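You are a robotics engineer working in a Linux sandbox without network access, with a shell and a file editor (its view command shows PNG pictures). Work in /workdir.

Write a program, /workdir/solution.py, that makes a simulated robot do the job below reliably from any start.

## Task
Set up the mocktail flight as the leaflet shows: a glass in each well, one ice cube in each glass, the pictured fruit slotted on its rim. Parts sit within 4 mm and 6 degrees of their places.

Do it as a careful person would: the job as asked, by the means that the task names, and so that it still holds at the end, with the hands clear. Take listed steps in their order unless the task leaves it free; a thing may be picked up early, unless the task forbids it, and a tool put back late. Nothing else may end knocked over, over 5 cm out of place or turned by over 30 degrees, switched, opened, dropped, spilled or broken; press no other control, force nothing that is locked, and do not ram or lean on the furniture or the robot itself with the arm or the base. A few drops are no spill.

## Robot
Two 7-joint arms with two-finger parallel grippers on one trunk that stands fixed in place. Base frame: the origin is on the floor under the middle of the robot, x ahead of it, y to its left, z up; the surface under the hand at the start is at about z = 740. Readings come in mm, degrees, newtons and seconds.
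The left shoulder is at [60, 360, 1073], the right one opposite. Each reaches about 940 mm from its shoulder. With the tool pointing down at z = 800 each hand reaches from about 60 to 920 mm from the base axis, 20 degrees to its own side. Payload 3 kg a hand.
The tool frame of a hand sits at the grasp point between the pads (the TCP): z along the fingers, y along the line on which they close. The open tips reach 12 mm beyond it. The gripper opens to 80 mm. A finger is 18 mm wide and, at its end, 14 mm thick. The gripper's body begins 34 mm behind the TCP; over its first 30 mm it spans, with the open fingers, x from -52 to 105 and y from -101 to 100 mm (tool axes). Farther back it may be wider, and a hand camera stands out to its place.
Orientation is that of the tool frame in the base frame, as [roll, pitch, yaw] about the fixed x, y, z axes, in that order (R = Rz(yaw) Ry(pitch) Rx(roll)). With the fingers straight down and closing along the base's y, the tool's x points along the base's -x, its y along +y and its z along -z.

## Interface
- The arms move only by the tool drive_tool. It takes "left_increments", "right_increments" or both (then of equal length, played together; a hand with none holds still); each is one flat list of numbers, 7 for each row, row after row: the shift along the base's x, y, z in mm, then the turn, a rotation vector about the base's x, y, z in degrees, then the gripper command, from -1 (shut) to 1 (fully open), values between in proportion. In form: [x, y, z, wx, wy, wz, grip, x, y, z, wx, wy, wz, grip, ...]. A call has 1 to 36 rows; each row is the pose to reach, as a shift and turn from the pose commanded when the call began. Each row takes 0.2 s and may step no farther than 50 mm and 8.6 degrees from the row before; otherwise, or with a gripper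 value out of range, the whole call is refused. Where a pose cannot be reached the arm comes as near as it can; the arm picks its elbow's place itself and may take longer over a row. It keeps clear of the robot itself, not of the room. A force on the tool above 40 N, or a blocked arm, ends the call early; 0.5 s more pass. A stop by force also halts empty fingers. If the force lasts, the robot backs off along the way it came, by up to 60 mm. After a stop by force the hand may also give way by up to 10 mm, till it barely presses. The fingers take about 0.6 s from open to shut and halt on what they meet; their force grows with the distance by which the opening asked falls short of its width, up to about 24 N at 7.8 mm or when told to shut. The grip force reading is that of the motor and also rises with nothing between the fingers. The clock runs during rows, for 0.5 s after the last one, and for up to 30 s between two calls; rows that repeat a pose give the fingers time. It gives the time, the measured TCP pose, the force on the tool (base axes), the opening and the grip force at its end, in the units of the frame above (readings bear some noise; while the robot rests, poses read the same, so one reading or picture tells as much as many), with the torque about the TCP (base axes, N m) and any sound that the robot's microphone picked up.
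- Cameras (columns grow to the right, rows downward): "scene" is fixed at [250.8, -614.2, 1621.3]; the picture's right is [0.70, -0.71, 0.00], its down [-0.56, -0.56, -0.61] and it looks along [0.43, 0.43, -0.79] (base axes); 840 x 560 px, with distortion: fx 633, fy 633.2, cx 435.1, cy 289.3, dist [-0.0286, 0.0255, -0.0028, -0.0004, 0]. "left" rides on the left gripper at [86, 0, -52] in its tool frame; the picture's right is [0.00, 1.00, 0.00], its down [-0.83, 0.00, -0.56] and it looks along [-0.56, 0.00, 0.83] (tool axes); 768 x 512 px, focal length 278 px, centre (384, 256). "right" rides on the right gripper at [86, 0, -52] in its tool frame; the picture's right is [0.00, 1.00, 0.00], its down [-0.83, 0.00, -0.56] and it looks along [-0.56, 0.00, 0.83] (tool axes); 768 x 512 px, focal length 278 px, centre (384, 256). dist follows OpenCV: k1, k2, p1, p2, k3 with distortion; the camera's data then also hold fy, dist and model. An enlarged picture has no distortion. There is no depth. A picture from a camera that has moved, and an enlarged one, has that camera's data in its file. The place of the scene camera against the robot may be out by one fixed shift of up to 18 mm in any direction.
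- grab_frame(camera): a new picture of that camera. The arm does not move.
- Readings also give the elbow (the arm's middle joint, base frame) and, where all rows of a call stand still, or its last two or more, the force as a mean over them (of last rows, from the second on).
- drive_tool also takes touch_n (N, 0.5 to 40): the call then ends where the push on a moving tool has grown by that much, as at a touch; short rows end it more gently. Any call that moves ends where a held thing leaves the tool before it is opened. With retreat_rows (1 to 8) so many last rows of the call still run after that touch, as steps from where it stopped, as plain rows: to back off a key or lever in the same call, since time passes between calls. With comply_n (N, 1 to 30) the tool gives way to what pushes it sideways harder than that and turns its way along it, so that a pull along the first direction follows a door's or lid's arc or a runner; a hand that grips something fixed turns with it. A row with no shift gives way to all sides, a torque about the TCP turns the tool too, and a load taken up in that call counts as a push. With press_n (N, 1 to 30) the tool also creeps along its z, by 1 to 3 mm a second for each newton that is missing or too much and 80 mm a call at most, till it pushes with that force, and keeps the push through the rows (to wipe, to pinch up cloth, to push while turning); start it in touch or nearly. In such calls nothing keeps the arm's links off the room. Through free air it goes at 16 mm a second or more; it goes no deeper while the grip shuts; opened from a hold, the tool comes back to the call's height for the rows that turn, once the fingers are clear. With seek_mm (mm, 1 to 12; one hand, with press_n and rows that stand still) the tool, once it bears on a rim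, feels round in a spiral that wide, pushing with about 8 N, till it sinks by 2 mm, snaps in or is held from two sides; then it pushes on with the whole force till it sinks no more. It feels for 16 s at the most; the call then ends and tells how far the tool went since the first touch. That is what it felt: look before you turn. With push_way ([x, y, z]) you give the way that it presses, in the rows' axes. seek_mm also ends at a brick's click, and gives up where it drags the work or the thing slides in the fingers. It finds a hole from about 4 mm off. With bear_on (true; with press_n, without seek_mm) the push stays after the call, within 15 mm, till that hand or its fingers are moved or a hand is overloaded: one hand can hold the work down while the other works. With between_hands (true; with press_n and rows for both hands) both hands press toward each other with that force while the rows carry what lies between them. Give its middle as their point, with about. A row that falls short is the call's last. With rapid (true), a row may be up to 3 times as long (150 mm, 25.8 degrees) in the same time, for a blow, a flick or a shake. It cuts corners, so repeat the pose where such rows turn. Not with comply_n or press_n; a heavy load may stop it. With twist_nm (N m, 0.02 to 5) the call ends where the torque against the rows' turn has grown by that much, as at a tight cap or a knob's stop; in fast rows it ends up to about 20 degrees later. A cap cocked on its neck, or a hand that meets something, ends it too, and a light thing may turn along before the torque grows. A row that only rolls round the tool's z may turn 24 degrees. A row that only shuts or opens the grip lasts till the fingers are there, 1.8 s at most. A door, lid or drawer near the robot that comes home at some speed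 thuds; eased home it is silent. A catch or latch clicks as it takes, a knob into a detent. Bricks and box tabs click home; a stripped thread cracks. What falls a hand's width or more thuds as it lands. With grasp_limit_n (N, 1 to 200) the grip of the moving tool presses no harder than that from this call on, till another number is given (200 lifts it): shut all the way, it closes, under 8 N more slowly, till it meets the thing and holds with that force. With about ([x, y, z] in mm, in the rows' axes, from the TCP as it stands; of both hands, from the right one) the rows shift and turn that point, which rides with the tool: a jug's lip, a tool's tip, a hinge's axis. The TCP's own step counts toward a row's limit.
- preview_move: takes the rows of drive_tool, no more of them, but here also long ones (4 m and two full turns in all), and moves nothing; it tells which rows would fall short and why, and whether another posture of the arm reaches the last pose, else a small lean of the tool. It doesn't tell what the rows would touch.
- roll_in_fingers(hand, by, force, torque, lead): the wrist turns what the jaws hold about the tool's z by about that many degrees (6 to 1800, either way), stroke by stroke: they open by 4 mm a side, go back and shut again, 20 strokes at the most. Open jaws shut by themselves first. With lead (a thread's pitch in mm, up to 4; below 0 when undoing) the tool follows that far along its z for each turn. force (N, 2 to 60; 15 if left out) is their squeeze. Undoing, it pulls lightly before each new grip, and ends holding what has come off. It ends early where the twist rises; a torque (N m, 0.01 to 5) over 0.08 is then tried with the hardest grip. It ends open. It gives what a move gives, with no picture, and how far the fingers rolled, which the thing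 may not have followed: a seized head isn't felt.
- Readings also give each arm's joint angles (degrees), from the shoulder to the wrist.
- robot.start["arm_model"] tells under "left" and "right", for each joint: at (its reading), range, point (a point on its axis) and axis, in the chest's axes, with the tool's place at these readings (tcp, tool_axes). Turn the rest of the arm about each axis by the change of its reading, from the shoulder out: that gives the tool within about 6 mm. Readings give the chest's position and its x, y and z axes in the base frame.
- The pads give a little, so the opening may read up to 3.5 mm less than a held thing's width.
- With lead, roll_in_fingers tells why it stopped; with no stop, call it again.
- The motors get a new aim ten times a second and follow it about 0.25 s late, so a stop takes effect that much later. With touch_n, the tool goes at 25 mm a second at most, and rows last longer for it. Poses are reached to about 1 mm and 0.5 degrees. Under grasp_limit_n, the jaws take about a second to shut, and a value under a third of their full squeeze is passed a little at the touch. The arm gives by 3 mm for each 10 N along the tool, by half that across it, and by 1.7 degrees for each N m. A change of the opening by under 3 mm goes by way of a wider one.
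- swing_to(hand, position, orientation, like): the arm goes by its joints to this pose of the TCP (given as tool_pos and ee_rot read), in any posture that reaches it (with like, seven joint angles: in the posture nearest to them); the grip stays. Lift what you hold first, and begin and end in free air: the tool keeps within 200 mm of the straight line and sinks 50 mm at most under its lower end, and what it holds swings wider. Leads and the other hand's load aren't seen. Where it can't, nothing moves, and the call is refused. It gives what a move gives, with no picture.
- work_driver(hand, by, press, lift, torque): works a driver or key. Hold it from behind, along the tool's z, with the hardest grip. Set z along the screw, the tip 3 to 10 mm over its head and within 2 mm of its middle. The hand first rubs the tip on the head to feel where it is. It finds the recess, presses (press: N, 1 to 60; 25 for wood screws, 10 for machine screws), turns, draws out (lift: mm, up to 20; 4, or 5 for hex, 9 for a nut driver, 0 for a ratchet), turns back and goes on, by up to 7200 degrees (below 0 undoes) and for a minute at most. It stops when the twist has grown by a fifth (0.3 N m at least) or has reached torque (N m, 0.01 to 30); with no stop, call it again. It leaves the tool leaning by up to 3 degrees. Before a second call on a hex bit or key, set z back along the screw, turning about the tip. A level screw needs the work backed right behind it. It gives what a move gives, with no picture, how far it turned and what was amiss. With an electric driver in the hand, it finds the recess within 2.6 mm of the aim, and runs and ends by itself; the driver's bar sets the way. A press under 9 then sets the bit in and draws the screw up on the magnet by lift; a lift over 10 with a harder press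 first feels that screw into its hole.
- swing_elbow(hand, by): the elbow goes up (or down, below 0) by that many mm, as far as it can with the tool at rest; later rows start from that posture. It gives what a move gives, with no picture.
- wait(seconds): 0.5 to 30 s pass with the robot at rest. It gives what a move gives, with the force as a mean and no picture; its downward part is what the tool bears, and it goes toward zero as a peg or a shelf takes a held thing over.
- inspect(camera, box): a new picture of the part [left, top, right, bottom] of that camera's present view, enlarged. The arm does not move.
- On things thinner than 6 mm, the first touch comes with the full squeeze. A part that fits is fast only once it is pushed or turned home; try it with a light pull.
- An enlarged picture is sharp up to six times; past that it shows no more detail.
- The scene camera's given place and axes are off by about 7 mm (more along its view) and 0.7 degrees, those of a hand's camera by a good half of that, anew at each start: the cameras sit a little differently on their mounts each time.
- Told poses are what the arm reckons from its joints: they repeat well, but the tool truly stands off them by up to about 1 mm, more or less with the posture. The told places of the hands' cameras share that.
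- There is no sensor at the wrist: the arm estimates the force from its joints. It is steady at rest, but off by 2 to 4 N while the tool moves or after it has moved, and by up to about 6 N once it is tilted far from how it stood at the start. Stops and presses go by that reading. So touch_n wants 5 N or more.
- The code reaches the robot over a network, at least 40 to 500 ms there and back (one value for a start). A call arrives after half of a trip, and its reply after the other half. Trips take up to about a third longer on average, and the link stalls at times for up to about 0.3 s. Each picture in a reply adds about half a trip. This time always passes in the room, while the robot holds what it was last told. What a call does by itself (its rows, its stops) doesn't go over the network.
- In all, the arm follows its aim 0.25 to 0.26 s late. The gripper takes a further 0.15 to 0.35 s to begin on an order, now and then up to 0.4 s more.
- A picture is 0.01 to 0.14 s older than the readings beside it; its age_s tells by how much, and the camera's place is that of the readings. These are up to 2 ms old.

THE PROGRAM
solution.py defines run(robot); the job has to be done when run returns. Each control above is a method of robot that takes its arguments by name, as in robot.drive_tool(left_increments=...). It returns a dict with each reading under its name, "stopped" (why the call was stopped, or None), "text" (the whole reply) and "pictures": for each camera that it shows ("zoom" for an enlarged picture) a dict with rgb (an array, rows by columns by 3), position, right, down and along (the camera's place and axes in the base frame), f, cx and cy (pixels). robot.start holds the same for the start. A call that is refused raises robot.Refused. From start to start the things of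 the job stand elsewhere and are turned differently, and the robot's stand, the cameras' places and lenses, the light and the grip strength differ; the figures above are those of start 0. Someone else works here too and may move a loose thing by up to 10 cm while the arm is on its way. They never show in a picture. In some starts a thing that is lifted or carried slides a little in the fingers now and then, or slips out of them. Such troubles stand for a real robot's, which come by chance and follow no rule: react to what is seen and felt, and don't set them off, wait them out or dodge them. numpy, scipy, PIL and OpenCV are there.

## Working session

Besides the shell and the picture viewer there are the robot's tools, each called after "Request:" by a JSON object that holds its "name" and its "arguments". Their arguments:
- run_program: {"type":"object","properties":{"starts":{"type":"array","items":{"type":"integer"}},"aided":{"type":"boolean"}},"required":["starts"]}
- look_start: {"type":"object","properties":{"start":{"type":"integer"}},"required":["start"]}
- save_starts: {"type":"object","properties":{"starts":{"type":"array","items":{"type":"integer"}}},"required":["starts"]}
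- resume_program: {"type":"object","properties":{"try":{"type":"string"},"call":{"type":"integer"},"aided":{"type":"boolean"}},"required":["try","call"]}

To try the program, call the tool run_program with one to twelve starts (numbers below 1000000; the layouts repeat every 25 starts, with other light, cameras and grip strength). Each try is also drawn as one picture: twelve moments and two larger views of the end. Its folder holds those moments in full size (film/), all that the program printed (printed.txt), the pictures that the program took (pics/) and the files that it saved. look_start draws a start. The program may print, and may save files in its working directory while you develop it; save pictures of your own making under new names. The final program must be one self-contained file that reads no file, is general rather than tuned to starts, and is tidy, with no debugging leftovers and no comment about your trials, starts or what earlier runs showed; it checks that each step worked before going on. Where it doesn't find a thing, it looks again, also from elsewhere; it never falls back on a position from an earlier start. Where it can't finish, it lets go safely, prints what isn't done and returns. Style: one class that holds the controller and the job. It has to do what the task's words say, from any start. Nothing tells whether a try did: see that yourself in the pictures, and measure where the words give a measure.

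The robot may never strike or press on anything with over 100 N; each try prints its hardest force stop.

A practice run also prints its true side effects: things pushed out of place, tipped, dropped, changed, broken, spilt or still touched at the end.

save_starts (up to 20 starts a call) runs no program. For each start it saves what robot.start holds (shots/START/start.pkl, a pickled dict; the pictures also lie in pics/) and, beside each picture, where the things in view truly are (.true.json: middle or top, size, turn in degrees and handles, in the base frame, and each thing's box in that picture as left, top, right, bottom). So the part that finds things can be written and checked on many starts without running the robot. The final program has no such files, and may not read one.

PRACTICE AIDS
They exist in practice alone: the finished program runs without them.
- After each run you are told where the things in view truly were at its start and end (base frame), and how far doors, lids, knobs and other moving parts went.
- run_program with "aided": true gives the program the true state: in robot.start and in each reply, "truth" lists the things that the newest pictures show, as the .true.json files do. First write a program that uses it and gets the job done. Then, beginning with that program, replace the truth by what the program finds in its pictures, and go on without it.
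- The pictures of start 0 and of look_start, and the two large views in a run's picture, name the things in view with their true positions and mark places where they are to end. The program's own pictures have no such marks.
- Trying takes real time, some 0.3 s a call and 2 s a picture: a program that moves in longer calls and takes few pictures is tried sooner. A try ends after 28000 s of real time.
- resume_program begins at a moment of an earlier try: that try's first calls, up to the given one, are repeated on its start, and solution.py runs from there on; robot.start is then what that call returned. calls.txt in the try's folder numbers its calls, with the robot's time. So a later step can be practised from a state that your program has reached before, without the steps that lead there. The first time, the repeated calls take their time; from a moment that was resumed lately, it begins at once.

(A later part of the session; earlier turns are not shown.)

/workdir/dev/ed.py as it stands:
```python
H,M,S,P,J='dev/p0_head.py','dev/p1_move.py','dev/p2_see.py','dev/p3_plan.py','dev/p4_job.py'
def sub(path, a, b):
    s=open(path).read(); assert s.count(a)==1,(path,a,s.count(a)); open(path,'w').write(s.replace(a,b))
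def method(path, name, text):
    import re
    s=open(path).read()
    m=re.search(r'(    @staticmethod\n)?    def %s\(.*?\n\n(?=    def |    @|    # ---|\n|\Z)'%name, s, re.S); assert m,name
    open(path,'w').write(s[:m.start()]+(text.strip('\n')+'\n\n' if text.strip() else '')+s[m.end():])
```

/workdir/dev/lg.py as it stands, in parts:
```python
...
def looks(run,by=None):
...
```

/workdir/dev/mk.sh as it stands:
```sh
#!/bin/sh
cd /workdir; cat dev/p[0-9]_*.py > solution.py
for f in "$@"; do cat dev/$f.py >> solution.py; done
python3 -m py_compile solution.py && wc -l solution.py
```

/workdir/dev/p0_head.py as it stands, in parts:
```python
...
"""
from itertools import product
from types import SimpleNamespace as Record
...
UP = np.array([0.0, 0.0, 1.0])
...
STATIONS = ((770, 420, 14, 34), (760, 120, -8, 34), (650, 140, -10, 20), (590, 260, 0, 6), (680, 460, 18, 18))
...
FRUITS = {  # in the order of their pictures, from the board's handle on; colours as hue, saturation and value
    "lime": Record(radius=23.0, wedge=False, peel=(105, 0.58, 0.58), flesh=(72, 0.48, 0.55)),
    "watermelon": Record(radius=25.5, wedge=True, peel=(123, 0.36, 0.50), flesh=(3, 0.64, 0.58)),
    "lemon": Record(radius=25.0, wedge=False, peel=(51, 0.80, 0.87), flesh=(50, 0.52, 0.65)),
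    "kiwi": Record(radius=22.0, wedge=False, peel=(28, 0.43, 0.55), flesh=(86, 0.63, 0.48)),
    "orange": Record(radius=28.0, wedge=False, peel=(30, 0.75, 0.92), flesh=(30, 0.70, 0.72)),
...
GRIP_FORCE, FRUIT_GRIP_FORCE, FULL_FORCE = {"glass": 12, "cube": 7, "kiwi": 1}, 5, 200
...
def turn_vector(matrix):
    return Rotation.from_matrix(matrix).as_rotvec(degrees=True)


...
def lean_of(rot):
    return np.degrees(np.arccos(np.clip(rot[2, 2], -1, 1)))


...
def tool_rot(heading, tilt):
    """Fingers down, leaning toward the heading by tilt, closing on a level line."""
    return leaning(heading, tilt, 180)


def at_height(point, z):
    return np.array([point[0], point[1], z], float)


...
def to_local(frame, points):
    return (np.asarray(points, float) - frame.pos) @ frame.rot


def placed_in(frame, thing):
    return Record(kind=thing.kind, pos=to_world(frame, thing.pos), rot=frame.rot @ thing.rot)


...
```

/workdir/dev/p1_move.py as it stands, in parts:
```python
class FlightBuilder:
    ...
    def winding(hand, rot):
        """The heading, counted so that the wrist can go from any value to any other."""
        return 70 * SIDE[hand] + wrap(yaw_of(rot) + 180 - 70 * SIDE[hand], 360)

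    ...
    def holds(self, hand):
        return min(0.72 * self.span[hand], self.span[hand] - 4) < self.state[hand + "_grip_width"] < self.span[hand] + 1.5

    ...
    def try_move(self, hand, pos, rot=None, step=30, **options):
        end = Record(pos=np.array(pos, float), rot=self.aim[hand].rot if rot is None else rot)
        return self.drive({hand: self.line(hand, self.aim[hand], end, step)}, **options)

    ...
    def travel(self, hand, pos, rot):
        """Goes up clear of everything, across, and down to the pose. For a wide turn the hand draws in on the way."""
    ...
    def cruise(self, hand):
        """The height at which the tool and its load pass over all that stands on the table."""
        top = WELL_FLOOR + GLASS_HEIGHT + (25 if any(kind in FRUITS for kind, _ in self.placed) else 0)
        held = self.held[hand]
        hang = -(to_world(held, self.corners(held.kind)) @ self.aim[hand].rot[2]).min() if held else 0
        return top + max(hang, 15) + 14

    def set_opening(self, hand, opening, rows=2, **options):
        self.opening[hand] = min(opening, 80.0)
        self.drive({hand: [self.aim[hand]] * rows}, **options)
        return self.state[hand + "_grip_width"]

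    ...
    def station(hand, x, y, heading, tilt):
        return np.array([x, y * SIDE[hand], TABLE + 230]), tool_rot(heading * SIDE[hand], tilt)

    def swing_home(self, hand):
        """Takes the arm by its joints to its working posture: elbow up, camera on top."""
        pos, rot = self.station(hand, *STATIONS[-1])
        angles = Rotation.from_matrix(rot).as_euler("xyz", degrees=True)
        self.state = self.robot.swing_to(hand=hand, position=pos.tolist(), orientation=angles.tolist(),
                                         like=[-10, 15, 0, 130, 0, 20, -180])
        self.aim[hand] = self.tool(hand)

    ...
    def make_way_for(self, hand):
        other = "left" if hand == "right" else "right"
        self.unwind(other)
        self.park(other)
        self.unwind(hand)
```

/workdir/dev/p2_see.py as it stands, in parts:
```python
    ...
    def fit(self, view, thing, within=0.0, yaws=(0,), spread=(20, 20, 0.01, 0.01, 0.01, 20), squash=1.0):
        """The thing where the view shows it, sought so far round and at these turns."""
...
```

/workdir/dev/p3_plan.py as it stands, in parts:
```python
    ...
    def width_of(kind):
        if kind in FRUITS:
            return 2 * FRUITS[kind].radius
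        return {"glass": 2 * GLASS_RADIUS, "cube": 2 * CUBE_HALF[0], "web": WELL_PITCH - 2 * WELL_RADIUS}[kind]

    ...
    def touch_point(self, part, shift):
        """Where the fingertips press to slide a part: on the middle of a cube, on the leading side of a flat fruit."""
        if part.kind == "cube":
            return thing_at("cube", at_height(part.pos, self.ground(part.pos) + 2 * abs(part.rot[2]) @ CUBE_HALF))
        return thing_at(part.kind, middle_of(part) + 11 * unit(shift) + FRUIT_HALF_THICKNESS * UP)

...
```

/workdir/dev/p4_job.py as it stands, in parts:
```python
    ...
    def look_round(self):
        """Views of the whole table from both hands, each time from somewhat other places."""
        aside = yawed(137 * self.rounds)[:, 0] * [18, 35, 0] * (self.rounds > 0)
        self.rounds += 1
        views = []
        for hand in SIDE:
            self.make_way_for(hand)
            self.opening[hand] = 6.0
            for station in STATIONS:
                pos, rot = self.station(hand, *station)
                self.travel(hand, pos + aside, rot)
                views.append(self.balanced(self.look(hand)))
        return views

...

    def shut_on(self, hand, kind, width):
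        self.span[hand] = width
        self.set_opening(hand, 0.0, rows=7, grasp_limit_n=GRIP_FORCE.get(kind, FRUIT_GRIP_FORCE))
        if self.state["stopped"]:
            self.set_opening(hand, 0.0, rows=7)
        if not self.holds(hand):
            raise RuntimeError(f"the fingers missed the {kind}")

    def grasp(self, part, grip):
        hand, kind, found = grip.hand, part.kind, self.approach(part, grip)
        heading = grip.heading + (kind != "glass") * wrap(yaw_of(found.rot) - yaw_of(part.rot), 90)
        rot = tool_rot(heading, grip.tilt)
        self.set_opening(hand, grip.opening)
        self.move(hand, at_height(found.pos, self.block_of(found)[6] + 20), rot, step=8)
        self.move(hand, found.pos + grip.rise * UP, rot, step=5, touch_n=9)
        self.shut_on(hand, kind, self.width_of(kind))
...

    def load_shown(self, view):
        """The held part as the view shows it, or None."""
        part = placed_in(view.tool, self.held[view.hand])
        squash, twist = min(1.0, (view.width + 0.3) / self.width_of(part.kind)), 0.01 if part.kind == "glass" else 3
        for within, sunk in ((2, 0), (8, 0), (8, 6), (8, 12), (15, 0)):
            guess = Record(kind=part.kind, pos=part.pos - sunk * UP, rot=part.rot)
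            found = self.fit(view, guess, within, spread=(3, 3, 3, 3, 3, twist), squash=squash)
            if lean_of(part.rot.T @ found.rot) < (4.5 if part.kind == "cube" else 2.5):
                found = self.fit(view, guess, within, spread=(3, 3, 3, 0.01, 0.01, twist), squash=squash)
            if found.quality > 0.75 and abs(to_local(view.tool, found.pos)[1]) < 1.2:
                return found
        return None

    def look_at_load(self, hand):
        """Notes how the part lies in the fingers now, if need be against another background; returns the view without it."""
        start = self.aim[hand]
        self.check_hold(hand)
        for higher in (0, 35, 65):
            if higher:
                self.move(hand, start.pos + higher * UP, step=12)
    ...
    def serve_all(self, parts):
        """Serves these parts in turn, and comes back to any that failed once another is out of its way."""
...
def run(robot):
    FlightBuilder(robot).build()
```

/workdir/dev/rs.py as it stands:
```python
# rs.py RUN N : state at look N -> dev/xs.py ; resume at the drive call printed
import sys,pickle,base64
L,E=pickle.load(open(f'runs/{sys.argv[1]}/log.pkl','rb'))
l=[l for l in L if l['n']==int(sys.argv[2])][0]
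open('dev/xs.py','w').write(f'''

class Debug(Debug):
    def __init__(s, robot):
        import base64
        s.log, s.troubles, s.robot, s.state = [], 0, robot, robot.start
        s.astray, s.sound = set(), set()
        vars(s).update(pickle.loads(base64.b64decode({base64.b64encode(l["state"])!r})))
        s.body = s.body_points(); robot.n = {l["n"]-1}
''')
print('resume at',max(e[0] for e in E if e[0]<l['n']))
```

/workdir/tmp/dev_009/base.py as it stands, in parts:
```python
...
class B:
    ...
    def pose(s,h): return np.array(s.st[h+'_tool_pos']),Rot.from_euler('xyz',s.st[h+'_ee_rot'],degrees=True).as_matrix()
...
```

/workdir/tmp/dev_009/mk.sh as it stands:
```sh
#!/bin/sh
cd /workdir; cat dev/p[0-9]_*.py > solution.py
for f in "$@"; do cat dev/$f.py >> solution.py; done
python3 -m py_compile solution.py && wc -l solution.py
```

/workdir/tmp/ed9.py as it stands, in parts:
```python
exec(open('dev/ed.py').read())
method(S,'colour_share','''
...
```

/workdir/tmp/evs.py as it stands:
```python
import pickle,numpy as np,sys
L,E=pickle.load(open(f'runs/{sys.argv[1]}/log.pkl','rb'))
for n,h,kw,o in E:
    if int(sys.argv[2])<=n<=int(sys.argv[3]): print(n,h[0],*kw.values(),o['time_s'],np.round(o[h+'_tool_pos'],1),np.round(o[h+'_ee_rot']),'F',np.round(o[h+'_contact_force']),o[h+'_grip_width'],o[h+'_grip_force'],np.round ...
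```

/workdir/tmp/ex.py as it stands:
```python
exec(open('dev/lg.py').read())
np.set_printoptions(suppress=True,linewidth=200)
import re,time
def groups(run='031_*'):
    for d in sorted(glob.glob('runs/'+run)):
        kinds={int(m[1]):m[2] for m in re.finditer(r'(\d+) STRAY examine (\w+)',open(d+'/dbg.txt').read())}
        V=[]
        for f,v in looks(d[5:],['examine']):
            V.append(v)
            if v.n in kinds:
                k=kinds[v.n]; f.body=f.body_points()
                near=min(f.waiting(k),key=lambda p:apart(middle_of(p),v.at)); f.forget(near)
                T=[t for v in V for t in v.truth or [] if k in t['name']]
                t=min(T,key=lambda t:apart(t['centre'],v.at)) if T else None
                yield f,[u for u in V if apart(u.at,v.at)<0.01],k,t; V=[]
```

View /workdir/tmp/a.png

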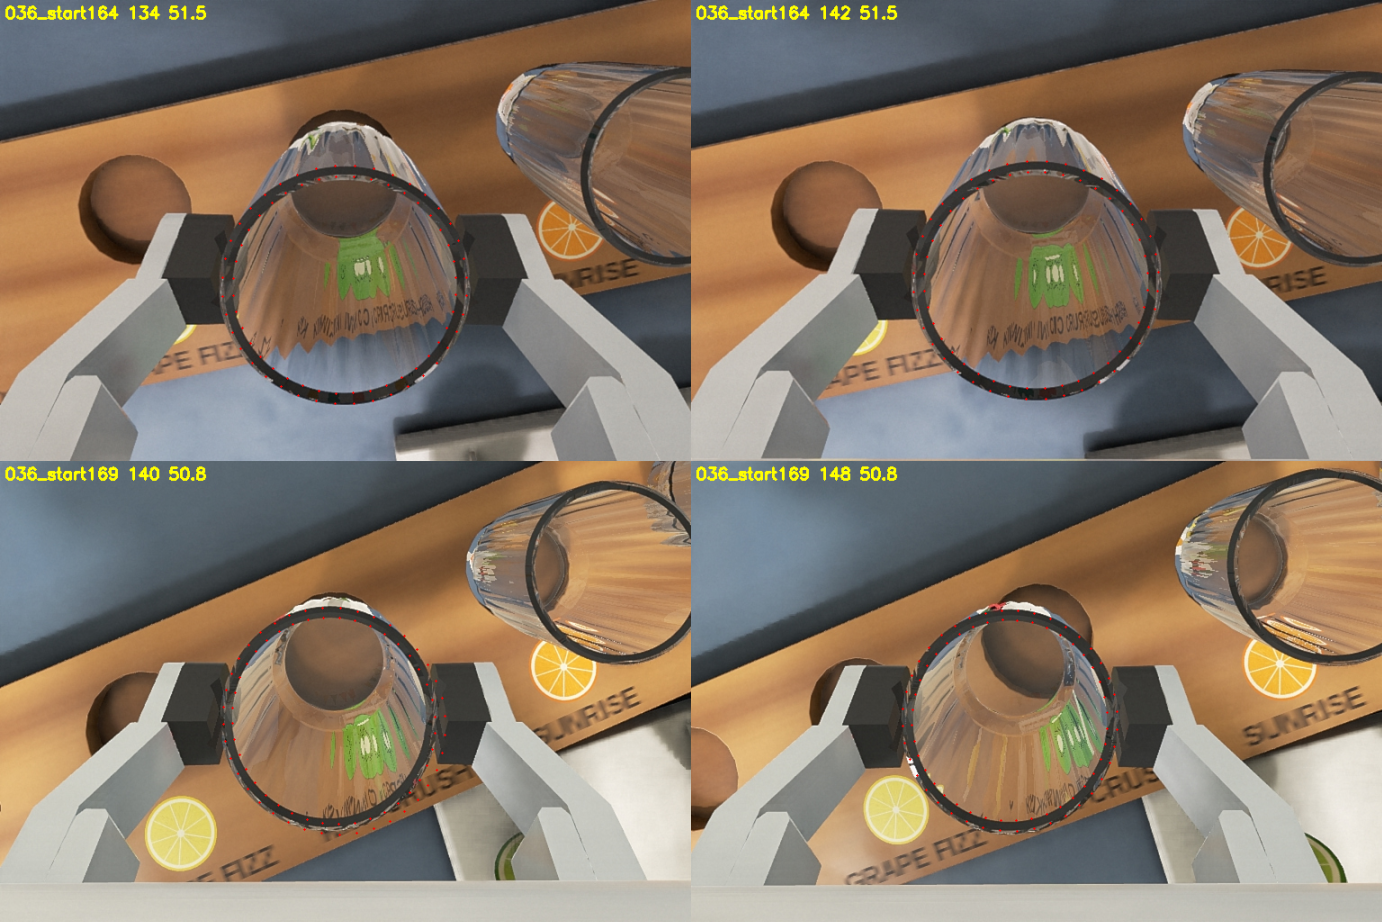

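```bash
cd /workdir && cat > tmp/ed10.py <<'EOF'
exec(open('dev/ed.py').read())
method(J,'load_shown','''
    def load_shown(self, view):
        """The held part as the view shows it, or None. It may have slid, and counts as tipped only if it clearly is."""
        part = placed_in(view.tool, self.held[view.hand])
        squash, twist = min(1.0, (view.width + 0.3) / self.width_of(part.kind)), 0.01 if part.kind == "glass" else 3
        best, best_merit = None, 0
        for within, sunk in ((2, 0), (8, 0), (8, 6), (8, 12), (15, 0)):
            guess = Record(kind=part.kind, pos=part.pos - sunk * UP, rot=part.rot)
            found = self.fit(view, guess, within, spread=(3, 3, 3, 3, 3, twist), squash=squash)
            tipped = lean_of(part.rot.T @ found.rot) > (2.5 if part.kind in FRUITS else 4.5)
            if not tipped:
                found = self.fit(view, guess, within, spread=(3, 3, 3, 0.01, 0.01, twist), squash=squash)
            merit = found.quality - 0.06 * tipped - 0.03 * (within > 2)
            if merit > best_merit and found.quality > 0.75 and abs(to_local(view.tool, found.pos)[1]) < 1.2:
                best, best_merit = found, merit
            if best_merit > 0.88:
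                break
        return best
''')
method(J,'shut_on','''
    def shut_on(self, hand, kind, width):
        """Shuts the fingers on a part. A squashed kiwi works its way out of them, so it is taken anew."""
        self.span[hand] = width
        for again in range(5):
            if again:
                self.set_opening(hand, width + 9, rows=4)
            self.set_opening(hand, 0.0, rows=7, grasp_limit_n=GRIP_FORCE.get(kind, FRUIT_GRIP_FORCE))
            if self.state["stopped"] or kind == "kiwi":
                self.set_opening(hand, 0.0, rows=7)
            if kind != "kiwi" or self.state[hand + "_grip_width"] > width - 3.3:
                break
        if not self.holds(hand):
            raise RuntimeError(f"the fingers missed the {kind}")
''')
method(M,'unwind','''
    def is_wound_up(self, hand):
        """Whether the shoulder has tipped back, the elbow has swung far out or the wrist is folding the wrong way."""
        joints = self.state[hand + "_joint angles"]
        return joints[1] < 0 or abs(joints[2]) > 60 or abs(joints[4]) > (80 if joints[5] < -15 else 95)

    def unwind(self, hand):
        """Brings a wound-up arm back to its working posture. The wrist may have to lean another way for that."""
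        for tilt in (18, 60, 40) if self.is_wound_up(hand) else ():
            (pos, rot), aim = self.station(hand, *STATIONS[-1][:3], tilt), self.aim[hand]
            if self.try_move(hand, at_height(aim.pos, pos[2] + 40), tool_rot(self.winding(hand, aim.rot), tilt), step=18):
                self.try_move(hand, pos + 40 * UP, rot)
                with suppress(self.robot.Refused):
                    self.swing_home(hand)
                    return
''')
sub(H,'from itertools','from contextlib import suppress\nfrom itertools')
s=open(M).read().rstrip('\n')+'''

    def go_to(self, hand, pos, rot, opening):
        """Takes an empty hand to a pose. If its wrist folds the wrong way there, it comes again from its working posture."""
        for _ in range(2):
            self.make_way_for(hand)
            self.opening[hand] = min(opening, 80.0)
            self.travel(hand, pos, rot)
            if not self.is_wound_up(hand) or self.state[hand + "_joint angles"][5] > -15:
                return

'''
open(M,'w').write(s)
sub(J,'''        self.make_way_for(hand)
        self.opening[hand] = min(self.width_of(part.kind) + 26, 80.0)
        self.travel(hand, at_height(part.pos, self.cruise(hand)), tool_rot(grip.heading, grip.tilt))
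''','''        self.go_to(hand, at_height(part.pos, self.cruise(hand)), tool_rot(grip.heading, grip.tilt), self.width_of(part.kind) + 26)
''')
sub(J,'''        self.make_way_for(hand)
        self.opening[hand] = grip.opening
        self.travel(hand, self.touch_point(fruit, shift).pos + 45 * UP, tool_rot(grip.heading, grip.tilt))
''','''        self.go_to(hand, self.touch_point(fruit, shift).pos + 45 * UP, tool_rot(grip.heading, grip.tilt), grip.opening)
''')
sub(J,'''        self.make_way_for(hand)
        self.opening[hand] = grip.opening
        self.travel(hand, pose.pos + 45 * UP, pose.rot)
''','''        self.go_to(hand, pose.pos + 45 * UP, pose.rot, grip.opening)
''')
sub(J,'''        self.make_way_for(hand)
        self.opening[hand] = 80.0
        self.travel(hand, pos, rot)
''','''        self.go_to(hand, pos, rot, 80.0)
''')
sub(J,'''        self.make_way_for(hand)
        self.opening[hand] = grip.opening
        self.travel(hand, web.pos + 45 * UP, rot)
''','''        self.go_to(hand, web.pos + 45 * UP, rot, grip.opening)
''')
EOF
python3 tmp/ed10.py; sh dev/mk.sh; cat > tmp/q.py <<'EOF'
exec(open('tmp/ex.py').read())
def old(self, view):
    part = placed_in(view.tool, self.held[view.hand])
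    squash, twist = min(1.0, (view.width + 0.3) / self.width_of(part.kind)), 0.01 if part.kind == "glass" else 3
    for within, sunk in ((2, 0), (8, 0), (8, 6), (8, 12), (15, 0)):
        guess = Record(kind=part.kind, pos=part.pos - sunk * UP, rot=part.rot)
        found = self.fit(view, guess, within, spread=(3, 3, 3, 3, 3, twist), squash=squash)
        if lean_of(part.rot.T @ found.rot) < (4.5 if part.kind == "cube" else 2.5):
            found = self.fit(view, guess, within, spread=(3, 3, 3, 0.01, 0.01, twist), squash=squash)
        if found.quality > 0.75 and abs(to_local(view.tool, found.pos)[1]) < 1.2:
            return found
n=0;last=0
for f,v in looks(sys.argv[1],['look_at_load']):
    p=placed_in(v.tool,f.held[v.hand]); a=old(f,v); n+=1
    D=lambda r: f"q{r.quality:.2f} {(r.pos-p.pos).round(1)} {turn_vector(p.rot.T@r.rot).round(1)}" if r else None
    if not a or a.quality<0.94 or lean_of(p.rot.T@a.rot)>1 or v.n-last<10:
        b=f.load_shown(v)
        if D(a)!=D(b) or lean_of(p.rot.T@a.rot)>1 or v.n-last<10: print(v.run[-3:],v.n,'R'*(v.n-last<10),p.kind,D(a),'->',D(b) if D(a)!=D(b) else '=')
    last=v.n
print(n)
EOF
(OMP_NUM_THREADS=1 python3 tmp/q.py '033_*' > tmp/o1 &); OMP_NUM_THREADS=1 python3 tmp/q.py '036_*'; sleep 5; cat tmp/o1
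```

```text
2041 solution.py
162 318 R glass q1.00 [ 0. -0.  0.] [ 0. -0. -0.] -> =
163 69 R glass q0.95 [-0.1  0.1 -0.2] [0. 0. 0.] -> =
164 91 R glass q0.97 [ 0.2 -0.1  0.2] [-0.  0. -0.] -> =
164 134  glass q1.00 [-0.2  0.1 -1.2] [0.  2.6 0. ] -> q0.98 [0.4 0.1 0.2] [ 0.  0. -0.]
164 142 R glass q1.00 [0.1 0.  0.1] [-0.  0. -0.] -> =
164 150 R glass q1.00 [ 0.1 -0.   0.2] [-0.  0. -0.] -> =
164 202  glass q1.00 [-0.2  0.2 -1. ] [-0.3  2.6  0. ] -> q1.00 [0.3 0.1 0.4] [ 0.  0. -0.]
164 210 R glass q1.00 [-0.  0. -0.] [0. 0. 0.] -> =
164 218 R glass q1.00 [ 0.1 -0.   0.1] [ 0.  0. -0.] -> =
164 508 R glass q1.00 [ 0. -0. -0.] [-0. -0. -0.] -> =
165 69 R glass q0.97 [ 0.4 -0.1 -0.2] [-0.  0.  0.] -> =
166 40 R glass q1.00 [ 0.3  0.1 -0. ] [ 0.  0. -0.] -> =
167 39 R glass q0.98 [ 0.   0.1 -0.3] [0. 0. 0.] -> =
168 69 R glass q1.00 [ 0.6 -0.3  0.1] [-0.  0.  0.] -> =
168 240 R glass q1.00 [ 0.   0.  -0.1] [ 0. -0.  0.] -> =
168 449  kiwi q0.86 [ 1.7 -0.5 -0.5] [ 2.3 -2.  -1.2] -> q0.94 [-0.5  0.2 -9.4] [-0.   0.  -0.5]
169 97 R glass q0.98 [ 0.3 -0.   0. ] [ 0.  0. -0.] -> =
169 140  glass q0.78 [ 0.4 -0.9 -0.7] [-6.2 -2.6 -0.1] -> q0.98 [ 0.  -0.1 -5.4] [ 0.  0. -0.]
169 148 R glass q0.94 [-0.   1.3 -3.7] [4.  1.8 0. ] -> q0.91 [ 0.3  1.2 -2.3] [0. 0. 0.]
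169 156 R glass q0.95 [ 0.  -0.   0.1] [ 0.  0. -0.] -> =
169 319 R glass q1.00 [ 0.  -0.1  0.1] [ 0.  0. -0.] -> =
169 461 R glass q1.00 [ 0. -0. -0.] [-0. -0.  0.] -> =
170 40 R glass q0.98 [ 0.6 -0.1 -0.1] [-0.  0.  0.] -> =
170 300 R glass q0.98 [ 0.1 -0.   0.1] [-0. -0. -0.] -> =
170 409 R glass q1.00 [-0.   0.  -0.1] [-0.  0.  0.] -> =
171 40 R glass q1.00 [ 0.2  0.1 -0.1] [ 0.  0. -0.] -> =
171 274 R glass q1.00 [ 0. -0. -0.] [ 0.  0. -0.] -> =
172 68 R glass q0.98 [ 0.1 -0.  -0.3] [-0.  0.  0.] -> =
173 40 R glass q0.98 [ 0.3  0.  -0.4] [0. 0. 0.] -> =
259
150 236 R glass q1.00 [-0.1  0.  -0.1] [-0.  0.  0.] -> =
150 317 R glass q0.98 [-0.  0. -0.] [-0.  0.  0.] -> =
151 70 R glass q0.97 [-0.3  0.1  0.1] [0. 0. 0.] -> =
152 40 R glass q1.00 [ 0.4  0.  -0.2] [0. 0. 0.] -> =
153 69 R glass q0.98 [ 0.2  0.1 -0.4] [ 0. -0.  0.] -> =
153 180 R glass q0.98 [-0.   0.1 -0.6] [-0.5  2.6 -0. ] -> q0.93 [ 0.5 -0.1  0.8] [-0.  0. -0.]
154 40 R glass q1.00 [ 0.5 -0.2  0.1] [-0.  0.  0.] -> =
155 40 R glass q0.97 [-0.2 -0.1 -0. ] [-0.  0.  0.] -> =
155 276 R glass q1.00 [-0.1  0.  -0.3] [ 0. -0.  0.] -> =
155 349 R glass q0.98 [0.1 0.1 0.1] [ 0. -0. -0.] -> =
155 357 R glass q0.97 [ 0.  -0.   0.1] [ 0. -0. -0.] -> =
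155 365 R glass q0.98 [-0.2 -0.   0.2] [ 0. -0. -0.] -> =
155 465 R glass q1.00 [-0.   0.1 -0. ] [ 0. -0.  0.] -> =
156 40 R glass q0.97 [ 0.1 -0.   0.2] [-0.  0. -0.] -> =
156 328 R glass q1.00 [ 0.1  0.  -0. ] [0. 0. 0.] -> =
157 69 R glass q1.00 [0.4 0.2 0.4] [ 0.  0. -0.] -> =
158 39 R glass q1.00 [0.2 0.1 0.2] [-0.  0. -0.] -> =
159 70 R glass q1.00 [0.4 0.2 0.2] [ 0.  0. -0.] -> =
159 347 R glass q0.98 [-0. -0. -0.] [-0. -0.  0.] -> =
160 39 R glass q0.92 [ 0.2 -0.2  0. ] [-0.  0. -0.] -> =
160 302 R glass q1.00 [ 0.  -0.1  0.2] [-0.  0. -0.] -> =
161 40 R glass q0.95 [ 0.4 -0.1 -0.2] [-0.  0.  0.] -> =
161 272 R glass q1.00 [0.1 0.1 0.1] [ 0. -0. -0.] -> =
161 354 R glass q0.98 [-0.   0.1 -0.1] [ 0. -0.  0.] -> =
161 435  lime q0.97 [-0.9 -0.2 -5.5] [0.3 2.6 0.1] -> =
161 482  lemon q0.95 [-0.7  0.2 -4.9] [-3.2  0.8  0.1] -> =
266
```

```bash
cd /workdir && grep "^  3[3-7][0-9] \|^3[3-7][0-9]" runs/033_start155/dbg.txt | grep -v "spot cube" | uniq | cut -c1-130 | tail -22; python3 tmp/evs.py 033_start155 348 378 | cut -c1-100 | grep " 6 \|34[89]"
```

```text
  331 check_board board q0.75 s0.35 [799.7 -50.9 759.3] y-90.1 l0.0 moved[-0.2  0.1 -0.5]
  331 inspect_place cube q1.00 s1.00 [ 813.6 -183.6  772.5] y-82.4 l0.0 moved[-5.  -0.7  0.2]
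  331 inspect_place cube q0.82 s1.00 [ 813.7 -183.5  776.3] y7.7 l90.0 moved[-4.9 -0.6  4. ]
  331 check_board board q0.75 s0.35 [799.7 -50.9 759.3] y-90.1 l0.0 moved[ 0.  0. -0.]
  331 place_shown glass q0.88 s1.00 [ 817.8 -183.5  826.9] y-0.1 l0.0 moved[-0.8 -0.6  0.7]
  331 SITS cube 4 d[-4.2 -0.1 -0.4] a-7.7 q1.00
331 t587 PICK_UP glass [ 819. -183.  826.] right h0 t42 rise-4 c0.4
  333 spot glass q0.99 s1.00 [ 818.4 -183.3  826.7] y-0.1 l0.0 moved[-0.2 -0.4  0.4]
  340 load_shown glass q0.98 s0.78 [ 818.4 -183.6  871.8] y0.0 l1.0 moved[-0.2 -0.2 -0.3]
  340 load_shown glass q0.98 s0.78 [ 818.4 -183.4  871.7] y0.0 l0.0 moved[-0.2 -0.  -0.4]
  349 load_shown glass q0.97 s0.78 [ 818.2 -182.4  848.6] y-0.1 l1.5 moved[ 0.  -0.2  0.2]
  349 load_shown glass q0.98 s0.78 [ 818.2 -182.2  848.5] y-0.1 l0.1 moved[0.1 0.1 0.1]
  349 check_board board q0.91 s0.18 [799.6 -50.7 759.5] y-90.0 l0.0 moved[-0.2  0.2  0.2]
  349 check_board board q0.94 s0.18 [799.6 -55.2 759.4] y-90.0 l0.0 moved[-0.2 -4.3  0.2]
  357 load_shown glass q0.98 s0.78 [ 817.4 -188.4  848.1] y0.4 l1.5 moved[-0.1 -0.2  0.3]
  357 load_shown glass q0.97 s0.78 [ 817.5 -188.2  848. ] y0.4 l0.2 moved[ 0.  -0.   0.1]
  357 check_board board q0.90 s0.17 [799.4 -55.  759. ] y-89.9 l0.0 moved[-0.2  0.2 -0.4]
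  357 check_board board q0.90 s0.17 [799.3 -55.  759. ] y-89.9 l0.0 moved[-0.2  0.2 -0.4]
  365 load_shown glass q0.98 s0.75 [ 817.7 -187.5  848.6] y-0.1 l1.5 moved[-0.2 -0.1  0.5]
  365 load_shown glass q0.98 s0.78 [ 817.7 -187.4  848.3] y-0.1 l0.1 moved[-0.2 -0.   0.2]
  365 check_board board q0.92 s0.18 [799.6 -54.9 759.1] y-90.0 l0.0 moved[0.3 0.1 0.1]
  378 let go at [ 819.7 -183.8  822.8] F[2.4, -2.9, 0.0] stop False w51.7 q[  28.   54.  -21.   94.  -20.   -7. -137.]
348 r 607.6 [ 818.3 -182.2  845.2] [-180.  -42.   -0.] F [ 2. -1. -2.] 51.7 11.6  
354 r 6 613.2 [ 819.4 -187.1  831.8] [180. -42.  -0.] F [ 2. -1. -1.] 51.7 11.8  and): the force on 
362 r 6 622.2 [ 818.9 -187.6  831.5] [-180.  -42.   -0.] F [ 1. -1. -2.] 51.7 11.2  and): the force 
370 r 6 631.3 [ 819.8 -187.3  831.3] [180. -42.  -0.] F [ 2. -3. -2.] 51.7 12.2  and): the force on 
378 r 6 640.4 [ 819.7 -183.8  822.8] [-180.  -42.   -0.] F [ 2. -3.  0.] 51.7 11.6  
```

```bash
cd /workdir && python3 dev/rs.py 036_start166 214; cat > dev/x4.py <<'EOF'


class Debug(Debug):
    def build(s):
        s.troubled = True
        s.serve_all([("glass", 0)])
        print(sorted(s.sound))
EOF
sh dev/mk.sh dbg xs x4
```

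```text
resume at 213
2180 solution.py
```

Request:
{"name": "resume_program", "arguments": {"try": "036_start166", "call": 213}}

```text
start 166: the program ran to its end; ended at 595 s after 59 calls; force stops 0; side effects: none; picture: runs/039_start166/film.png
truly, at the start (base frame, mm): flight board middle [842.0, 47.0, 750.0], turned -82.0 degrees; tasting glass middle [571.0, 502.0, 777.0], turned 122.0 degrees; small ice cube middle [542.0, -271.0, 750.0], turned 162.0 degrees; lime wheel middle [671.0, -105.0, 785.0], turned -90.0 degrees; tasting glass middle [677.0, 108.0, 777.0], turned -133.0 degrees; small ice cube middle [781.0, -365.0, 750.0], turned 123.0 degrees; watermelon wedge middle [599.0, -105.0, 782.0], turned -90.0 degrees; tasting glass middle [590.0, 267.0, 777.0], turned -27.0 degrees; small ice cube middle [891.0, -394.0, 750.0], turned 177.0 degrees; lemon wheel middle [671.0, -275.0, 785.0], turned -90.0 degrees; tasting glass middle [577.0, 102.0, 777.0], turned -8.0 degrees; small ice cube middle [683.0, -445.0, 754.0], turned -70.0 degrees; kiwi slice middle [599.0, -190.0, 785.0], turned -90.0 degrees; tasting glass middle [804.0, 458.0, 777.0], turned 125.0 degrees; small ice cube middle [559.0, -539.0, 750.0], turned -105.0 degrees; orange wheel middle [599.0, -275.0, 785.0], turned -90.0 degrees
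truly, at the end (base frame, mm): flight board middle [842.0, 47.0, 750.0], turned -82.0 degrees; tasting glass middle [859.0, 56.0, 789.0], turned 73.0 degrees; small ice cube middle [542.0, -271.0, 750.0], turned 162.0 degrees; lime wheel middle [671.0, -105.0, 785.0], turned -90.0 degrees; tasting glass middle [885.0, -118.0, 789.0], turned -133.0 degrees; small ice cube middle [781.0, -365.0, 750.0], turned 123.0 degrees; watermelon wedge middle [599.0, -105.0, 782.0], turned -90.0 degrees; tasting glass middle [834.0, 230.0, 789.0], turned -94.0 degrees; small ice cube middle [891.0, -394.0, 750.0], turned 177.0 degrees; lemon wheel middle [671.0, -275.0, 785.0], turned -90.0 degrees; tasting glass middle [897.0, -206.0, 789.0], turned -20.0 degrees; small ice cube middle [683.0, -445.0, 754.0], turned -70.0 degrees; kiwi slice middle [599.0, -190.0, 785.0], turned -90.0 degrees; tasting glass middle [846.0, 142.0, 789.0], turned 101.0 degrees; small ice cube middle [559.0, -539.0, 750.0], turned -105.0 degrees; orange wheel middle [599.0, -275.0, 785.0], turned -90.0 degrees
[('glass', 0), ('glass', 1), ('glass', 2), ('glass', 3), ('glass', 4), ('glass', 5)]
```

```bash
cd /workdir && grep -v "check_board\|load_shown" runs/039_start166/dbg.txt | cut -c1-170 | head -30
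```

```text
219 SWING left [ 680.  460. 1010.] q[ -67.   18.   57.  124. -139.   20.  -49.]
  227 let go at [652.7  58.2 813.1] F[-1.4, 0.1, -0.6] stop True w51.3 q[  15.   39.   10.  118.  -12.   -4. -182.]
252 SURVEY board[847.  11.] y-82 q0.86 glass1 cube6 fruit6 placed5 rack1 tray1 leaf1
254 t563 PICK_UP glass [649.  60. 815.] left h-36 t29 rise-4 c0.0
  256 spot glass q0.99 s1.00 [650.5  59.4 815.7] y-0.3 l0.0 moved[ 1.2 -0.4  0.7]
  w51.3 q[  11.   39.   10.  117.  -33.   -4. -165.]
  268 let go at [835.  231.8 824. ] F[-0.8, -0.6, 2.1] stop False w51.3 q[   7.   52.    2.   88.  -22.   13. -152.]
  272 SITS glass 0 d[-0.4  0.1  0.7] a0.0 q0.95
** [('glass', 0), ('glass', 1), ('glass', 2), ('glass', 3), ('glass', 4), ('glass', 5)]
```

```bash
cd /workdir && sed -n 1,330p dev/p2_see.py
```

```text
    # ---------------------------------------------------------------- pictures

    def make_view(self, hand, picture, tool, width):
        """A picture with its corrected camera and a mask of what the own hand leaves free."""
        mount = self.mount[hand]
        view = Record(hand=hand, picture=picture, tool=tool, width=width, rgb=np.asarray(picture["rgb"], np.float32),
                      eye=to_world(tool, mount.pos), axes=(tool.rot @ mount.rot).T,
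                      f=picture["f"], centre=np.array([picture["cx"], picture["cy"]]) - 0.5)
        view = self.corrected(view, self.camera_fix[hand])
        view.free = np.pad(np.ones(np.subtract(view.rgb.shape[:2], 8), np.uint8), 4)
        palm_row = self.project(view, to_world(tool, [[20, 0, -34], [24, 0, -60]]))[:, 1].min()
        view.free[max(0, int(palm_row) - 4):] = 0
        for block in self.finger_blocks(width):
            view = self.without(view, to_world(tool, block))
        return view

    def remade(self, view):
        return self.make_view(view.hand, view.picture, view.tool, view.width)

    def balanced(self, view):
        """The view with its colour cast taken out, going by the table's blue top."""
        points = lattice(range(590, 900, 10), range(-560, 561, 10), (TABLE,))
        colours = sample(view.rgb, self.project(view, points[self.shown(view, points)])[None])[0]
        warmth = self.warmth(colours)
        blue = np.median(colours[warmth <= np.percentile(warmth, 40)], axis=0) + 1
        return Record(**{**vars(view), "rgb": view.rgb * np.float32(TABLE_HUE) * blue[1] / blue})

    @staticmethod
    def whitened(view):
        """The view in greys that are the lighter the whiter a thing is, which sets ice off from all but glare."""
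        red, green, blue = cv2.split(view.rgb)
        whiteness = 1.5 * cv2.min(cv2.min(red, green), blue) - 0.5 * cv2.max(cv2.max(red, green), blue)
        glare = cv2.erode(np.uint8(np.min(view.picture["rgb"], axis=-1) > 235), np.ones((9, 9)))
        return Record(**{**vars(view), "rgb": cv2.merge([np.maximum(whiteness, 0)] * 3), "free": view.free & (1 - glare)})

    @staticmethod
    def hazed(view):
        """The view in greys that are the lighter the paler a colour is, as it is behind a lying glass."""
        return Record(**{**vars(view), "rgb": cv2.merge([320 * (view.rgb.min(-1) + 5) / (view.rgb.max(-1) + 5)] * 3)})

    @staticmethod
    def corrected(view, fix):
        return Record(**{**vars(view), "eye": view.eye + fix[:3] @ view.axes, "axes": turn(fix[3:]) @ view.axes})

    @staticmethod
    def unmasked(view):
        return Record(**{**vars(view), "free": np.ones_like(view.free)})

    def without(self, view, corners):
        """The view with the hull of these corners masked out."""
        hull = cv2.convexHull(np.round(self.project(view, corners)).astype(np.int32))
        free = cv2.polylines(cv2.fillConvexPoly(view.free.copy(), hull, 0), [hull], True, 0, 7)
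        return Record(**{**vars(view), "free": free})

    def look(self, hand, at=None, zoom=2.0):
        """A new view from the hand's camera, enlarged round a point if one is given."""
        if at is None:
            picture = self.robot.grab_frame(camera=hand)["pictures"][hand]
        else:
            mount = self.mount[hand]
            ray = to_local(mount, to_local(self.tool(hand), at))
            half = mount.size / 2 / zoom
            middle = np.clip(mount.size / 2 + mount.f * ray[:2] / ray[2], half, mount.size - half)
            box = [int(v) for v in (*(middle - half), *(middle + half))]
            picture = self.robot.inspect(camera=hand, box=box)["pictures"]["zoom"]
        return self.make_view(hand, picture, self.tool(hand), self.state[hand + "_grip_width"])

    @staticmethod
    def project(view, points):
        rays = (points - view.eye) @ view.axes.T
        return view.centre + view.f * rays[..., :2] / np.maximum(rays[..., 2:], 1.0)

    def shown(self, view, points):
        return sample(view.free, self.project(view, points)[None])[0] > 0

    def colour_at(self, view, points):
        return np.median(sample(view.rgb, self.project(view, points)[None])[0], axis=0)

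    @staticmethod
    def plane(xs, ys, z, cell):
        x, y = np.meshgrid(np.arange(*xs, cell), np.arange(*ys, cell), indexing="ij")
        return np.stack([x, y, np.full(x.shape, z)], -1)

    def mosaic(self, views, z):
        """The level plane z in colour, each cell from the view most nearly above it."""
        cells = self.plane(MAP_X, MAP_Y, z, MAP_CELL)
        image, nearest = np.zeros(cells.shape, np.float32), np.full(cells.shape[:2], np.inf)
        for view in views:
            pixels = self.project(view, cells)
            distance = np.linalg.norm((cells - view.eye)[..., :2], axis=-1)
            better = (sample(view.free, pixels) > 0) & (distance < nearest)
            image[better] = sample(cv2.GaussianBlur(view.rgb, (0, 0), 1.0), pixels)[better]
            nearest[better] = distance[better]
        return cells, image

    @staticmethod
    def warmth(rgb):
        return np.log((rgb[..., 0] + 5) / (rgb[..., 2] + 5))

    # ---------------------------------------------------------------- shapes

    @staticmethod
    def finger_blocks(width):
        blocks = []
        for side in (-1, 1):
            pad = lattice((-9, 9), (-0.5, 15), (-6, 12))
            shank = np.vstack([lattice((-10, 10), (7, 16), (-6,)), lattice((-11, 11), (14, 28), (-28, -36))])
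            blocks += [(block + [0, width / 2, 0]) * [1, side, 1] for block in (pad, shank)]
        return blocks

    @staticmethod
    def fruit_profile(kind):
        """The convex outline of a fruit in its middle plane."""
        fruit = FRUITS[kind]
        if fruit.wedge:
            across = np.linspace(-fruit.radius, fruit.radius, 11)
            top = [(0, y, 18 - 6 * (y / fruit.radius) ** 2) for y in across]
            return np.array([(0, -8.5, -30), *top, (0, 8.5, -30)])
        angles = np.radians(np.linspace(-168, 168, 29))
        return np.stack([0 * angles, fruit.radius * np.sin(angles), fruit.radius * np.cos(angles) - 3], 1)

    def corners(self, kind):
        """Points whose hull is the part."""
        if kind == "glass":
            return np.vstack([circle([0, 0, 0], GLASS_RADIUS + 0.5), circle([0, 0, -GLASS_HEIGHT], 24)])
        if kind == "cube":
            corner = CUBE_HALF + CUBE_ROUNDING * (unit(lattice((0, 1), (0, 1), (0, 1))[1:]) - 1)
            return np.vstack([corner * signs for signs in lattice((-1, 1), (-1, 1), (-1, 1))])
        return np.vstack([self.fruit_profile(kind) + [side * FRUIT_HALF_THICKNESS, 0, 0] for side in (-1, 1)])

    @staticmethod
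    def silhouette(corners, eye):
        along = unit(corners.mean(0) - eye)
        right = unit(np.cross(along, [0.31, 0.83, 0.17]))
        rays = (corners - eye) @ np.array([right, np.cross(along, right), along]).T
        flat = (1000 * rays[:, :2] / rays[:, 2:]).astype(np.float32)
        return corners[cv2.convexHull(flat, clockwise=True, returnPoints=False)[:, 0]]

    @staticmethod
    def averted(rows, eye):
        """Those points of a top edge whose wall is turned away from the eye, so that the edge is sharp."""
        outward = np.cross(rows[:, 3:6], UP)
        return rows[((rows[:, :3] - eye) * outward).sum(1) > -5]

    def edges_of(self, thing, view):
        """The edges that a thing shows in a view, in the thing's frame."""
        kind, eye = thing.kind, to_local(thing, view.eye)
        if kind == "glass" and is_fallen(thing):
            wall = np.vstack([circle([0, 0, z], radius) for radius, z in GLASS_PROFILE])
            rows = curve(self.silhouette(wall, eye), LIGHTER, 3)
            radii, heights = np.transpose(GLASS_PROFILE[::-1])
            rows[:, :2] = unit(rows[:, :2]) * np.interp(rows[:, 2:3], heights, radii)
            return rows
        if kind == "glass":
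            inner, outer = (circle([0, 0, 0], radius, 40) for radius in RIM_RADII)
            return np.vstack([curve(inner, LIGHTER, 4), curve(outer, DARKER, 4)])
        if kind == "cube":
            return curve(self.silhouette(self.corners(kind), eye), LIGHTER, 1.5)
        if kind == "board":
            x, y = BOARD_HALF
            rows = [self.averted(curve([(-x, -y, 0), (x, -y, 0), (x, y, 0), (-x, y, 0)], WARMER, 9), eye)]
            for well in range(6):
                hole = circle([WELL_PITCH * (well - 2.5), WELL_Y, 0], WELL_RADIUS, 24)
                rows.append(self.averted(curve(hole[::-1], (0.8, 0.5, 0.2), 6), eye))
            round_pictures = ((0, 14.4, (0, 0.8, 0.6)), (2, 14.9, (0, 1, 0)),
                              (3, 14.5, (-0.6, 0.8, 0)), (4, 14.6, (0, 0.7, 0.7)))
            for well, radius, tint in round_pictures:
                rows.append(curve(circle([WELL_PITCH * (well - 2.5), PICTURE_Y, 0.7], radius, 24), tint, 6))
            return np.vstack(rows)
        if kind == "rack":
            x, y = RACK_HALF
            top = FIN_TOP - RACK_TOP
            rows = [self.averted(curve([(-x, -y, 0), (x, -y, 0), (x, y, 0), (-x, y, 0)], (0.9, 0.3, -0.2), 4), eye)]
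            for fin, side in product(FIN_YS, (-1.5, 1.5)):
                ends = [(-FIN_HALF, fin + side, top), (FIN_HALF, fin + side, top)]
                rows.append(self.averted(curve(ends if side < 0 else ends[::-1], ANY, 6, closed=False), eye))
            return np.vstack(rows)
        outline = curve(self.silhouette(self.corners(kind), eye), ANY, 2)
        rows = [outline[(abs(outline[:, 1]) > 5) | (outline[:, 2] > 0)]]
        if abs(eye[0]) > 0.2 * np.linalg.norm(eye):
            face = [np.sign(eye[0]) * FRUIT_HALF_THICKNESS, 0, 0]
            mouth = self.fruit_profile(kind)[0, 2]
            slot = [(0, -4.6, mouth), (0, -2.1, mouth + 6), (0, -2.1, 0),
                    (0, 2.1, 0), (0, 2.1, mouth + 6), (0, 4.6, mouth)]
            rows.append(curve(np.add(slot, face), ANY, 2, closed=False))
        return np.vstack(rows)

    @staticmethod
    def pad_edges():
        """The edges of the black pads of the fully open fingers, in the tool frame."""
        lines = (((8.8, 49.3, 7), (8.8, 49.3, -5)), ((7, 47.75, -6), (-7, 47.75, -6)),
                 ((-8.8, 47.5, -5.4), (-8.8, 42.5, -5.4)), ((6.5, 42.5, 11.5), (6.5, 48.5, 11.5)))
        return np.vstack([curve(np.multiply(ends, [1, side, 1])[::-side], DARKER, 1.2, closed=False)
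                          for ends in lines for side in (-1, 1)])

    # ---------------------------------------------------------------- fitting shapes to pictures

    def trace(self, view, frame, rows):
        """Where edge rows fall in the picture, and the direction there toward their outside."""
        pixels = self.project(view, to_world(frame, rows[:, :3]))
        along = unit(self.project(view, to_world(frame, rows[:, :3] + 0.3 * rows[:, 3:6])) - pixels)
        return pixels, np.stack([-along[:, 1], along[:, 0]], 1)

    @staticmethod
    def contrast(change, tints):
        return np.where(tints.any(-1), (change * tints).sum(-1), np.linalg.norm(change, axis=-1))

    def find_edges(self, view, frame, rows, reach):
        """For each edge row, the best edge in the picture within reach (mm) across it."""
        pixels, outward = self.trace(view, frame, rows)
        scale = view.f / np.median((to_world(frame, rows[:, :3]) - view.eye) @ view.axes[2])
        span = max(1.5, reach * scale)
        steps = np.arange(-np.ceil(span) - 2, np.ceil(span) + 2.1, 0.5)
        lines = pixels[:, None] + outward[:, None] * steps[:, None]
        along = outward[:, None, ::-1] * [1, -1]
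        profiles = sum(sample(view.rgb, lines + k * along) for k in (-1.5, 0, 1.5)) / 3
        change = -10 * gaussian_filter1d(profiles, 2, axis=1, order=1)
        strength = self.contrast(change, rows[:, None, 6:])
        peaks = (strength >= np.roll(strength, 1, 1)) & (strength >= np.roll(strength, -1, 1))
        merit = np.where(peaks & (abs(steps) <= span), strength * np.exp(-0.7 * (steps / span) ** 2), 0)
        best = np.clip(merit.argmax(1), 1, len(steps) - 2)
        before, top, after = (strength[np.arange(len(best)), best + k] for k in (-1, 0, 1))
        offset = steps[best] + 0.25 * np.clip((before - after) / (before - 2 * top + after - 1e-6), -1, 1)
        seen = sample(view.free, pixels[None])[0] > 0
        sharp = seen & (merit.max(1) > 0) & (top > 7)
        return Record(pixels=pixels + outward * offset[:, None], outward=outward, span=span, scale=scale, seen=seen, sharp=sharp,
                      close=sharp & (abs(offset) < max(1.1, 0.7 * scale)))

    def align(self, scene, start, spread, reach):
        """Parameters for which scene(parameters), a list of view, frame and edge rows, meets the pictures' edges."""
        found = [self.find_edges(*sight, reach) for sight in scene(start)]

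        def gaps(parameters):
            return np.concatenate([
                ((self.project(view, to_world(frame, rows[:, :3])) - edges.pixels) * edges.outward).sum(1)[edges.sharp]
                for (view, frame, rows), edges in zip(scene(parameters), found)])

        gap = gaps(start)
        slopes = np.stack([(gaps(start + 0.01 * way) - gap) / 0.01 for way in np.eye(len(start))], 1)
        tolerance = np.concatenate([np.full(edges.sharp.sum(), edges.span / 4) for edges in found])
        trust = np.concatenate([np.full(edges.sharp.sum(), 12 / len(edges.sharp) / max(0.3, 0.15 * edges.scale) ** 2)
                                for edges in found])
        step = np.zeros(len(start))
        for slack in (4, 2, 1, 1, 1):
            weighted = slopes.T * trust / (1 + ((gap + slopes @ step) / (slack * tolerance)) ** 2)
            step = -np.linalg.solve(weighted @ slopes + np.diag(spread ** -2), weighted @ gap + start * spread ** -2)
        return start + step

    @staticmethod
    def blurred(view, blur):
        """The view prepared for a search that tolerates errors of so many pixels."""
        return Record(**{**vars(view), "rgb": cv2.GaussianBlur(view.rgb, (0, 0), 0.6 * blur), "blur": blur})

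    def search(self, view, frame, rows, shifts):
        """Edge contrast of a shape in a blurred view, for each of many shifts."""
        outward = self.trace(view, frame, rows)[1] * 1.2 * view.blur
        pixels = self.project(view, to_world(frame, rows[:, :3]) + shifts[:, None])
        change = sample(view.rgb, pixels - outward) - sample(view.rgb, pixels + outward)
        seen = sample(view.free, pixels) > 0
        return (np.tanh(self.contrast(change, rows[:, 6:]) / 45) * seen).sum(1) / np.maximum(seen.sum(1), len(rows) / 3)

    def fit(self, view, thing, within=0.0, yaws=(0,), spread=(20, 20, 0.01, 0.01, 0.01, 20), squash=1.0):
        """The thing where the view shows it, sought so far round and at these turns."""
        if thing.kind == "cube":
            view = self.whitened(view)
        if within:
            step = max(1.0, within / 14)
            shifts = lattice(*[np.arange(-within, within + 0.1, step)] * 2, (0,))
            soft = self.blurred(view, max(1.2, 0.7 * step * view.f / np.linalg.norm(thing.pos - view.eye)))
            trials = [Record(kind=thing.kind, pos=thing.pos, rot=yawed(yaw) @ thing.rot) for yaw in yaws]
            thing = max((self.best_shift([soft], trial, shifts, squash) for trial in trials), key=lambda trial: trial.quality)
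        return self.refine([view], thing, spread, squash)

    def best_shift(self, views, thing, shifts, squash=1.0):
        merit = np.mean([self.search(view, thing, self.squashed_edges(thing, view, squash), shifts) for view in views], axis=0)
        return Record(kind=thing.kind, pos=thing.pos + shifts[merit.argmax()], rot=thing.rot, quality=merit.max())

    def squashed_edges(self, thing, view, squash):
        return self.edges_of(thing, view) * [1, squash, 1, 1, squash, 1, 1, 1, 1]

    def refine(self, views, thing, spread, squash=1.0):
        """The thing brought onto the edges in these views, with the share of its edges that were found as its quality.

        The spread tells how freely it may shift and turn.
        """
        def posed(change):
            return Record(kind=thing.kind, pos=thing.pos + change[:3], rot=turn(change[3:]) @ thing.rot, well=None)

        change = np.zeros(6)
        for reach in (2.2, 1.4, 0.8):
            sights = [(view, self.squashed_edges(posed(change), view, squash)) for view in views]
            change = self.align(lambda c: [(view, posed(c), rows) for view, rows in sights], change, np.array(spread, float), reach)
        result = posed(change)
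        found = [self.find_edges(view, result, rows, 1.1) for view, rows in sights]
        seen = np.concatenate([edges.seen for edges in found])
        result.seen, result.quality = seen.mean(), sum(edges.close.sum() for edges in found) / max(seen.sum(), 20)
        return result

    # ---------------------------------------------------------------- finding things

    def find_rectangle(self, cells, likeness, half, kind):
        """The rectangle of this size that is most like on the inside and least on the outside of each side."""
        size = int(np.hypot(*likeness.shape))
        a, b = (int(round(h / MAP_CELL)) for h in half)
        best = None
        for yaw in np.arange(0, 180, 1.5):
            warp = cv2.getRotationMatrix2D((likeness.shape[1] / 2, likeness.shape[0] / 2), -yaw, 1)
            warp[:, 2] += (size - np.array(likeness.shape[::-1])) / 2
            turned = cv2.warpAffine(likeness.astype(np.float32), warp, (size, size))
            sides = []
            for axis, reach, band in ((0, a, cv2.blur(turned, (2 * b - 9, 3))), (1, b, cv2.blur(turned, (3, 2 * a - 9)))):
                step = np.roll(band, 2, axis) - np.roll(band, -2, axis)
                sides += [np.roll(step, -reach, axis), -np.roll(step, reach, axis)]
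            merit = (sum(sides) + np.minimum(sides[0], sides[1]) + np.minimum(sides[2], sides[3])) / 6
            _, top, _, spot = cv2.minMaxLoc(merit)
            if best is None or top > best.quality:
                column, row = cv2.invertAffineTransform(warp) @ [*spot, 1]
                best = thing_at(kind, cells[0, 0] + MAP_CELL * np.array([row, column, 0]), wrap(yaw, 180))
                best.quality = top
        return best

    def calibrate_on_pads(self, view):
        """A first correction of a hand's camera, from where it sees its own finger pads."""
        shifts = lattice(np.arange(-13, 13.1), np.arange(-13, 13.1), np.arange(-21, 21.1, 1.5))
        merit = self.search(self.blurred(self.unmasked(view), 3.0), view.tool, self.pad_edges(), -shifts @ view.axes)
        self.camera_fix[view.hand] = self.camera_fix[view.hand] + [*shifts[merit.argmax()], 0, 0, 0]

    def calibrate_on_board(self, views, pad_views):
        """Corrects both cameras and the board's pose together, from the pads and the board's edges."""
        first = {hand: 3 + 6 * k for k, hand in enumerate(SIDE)}
```

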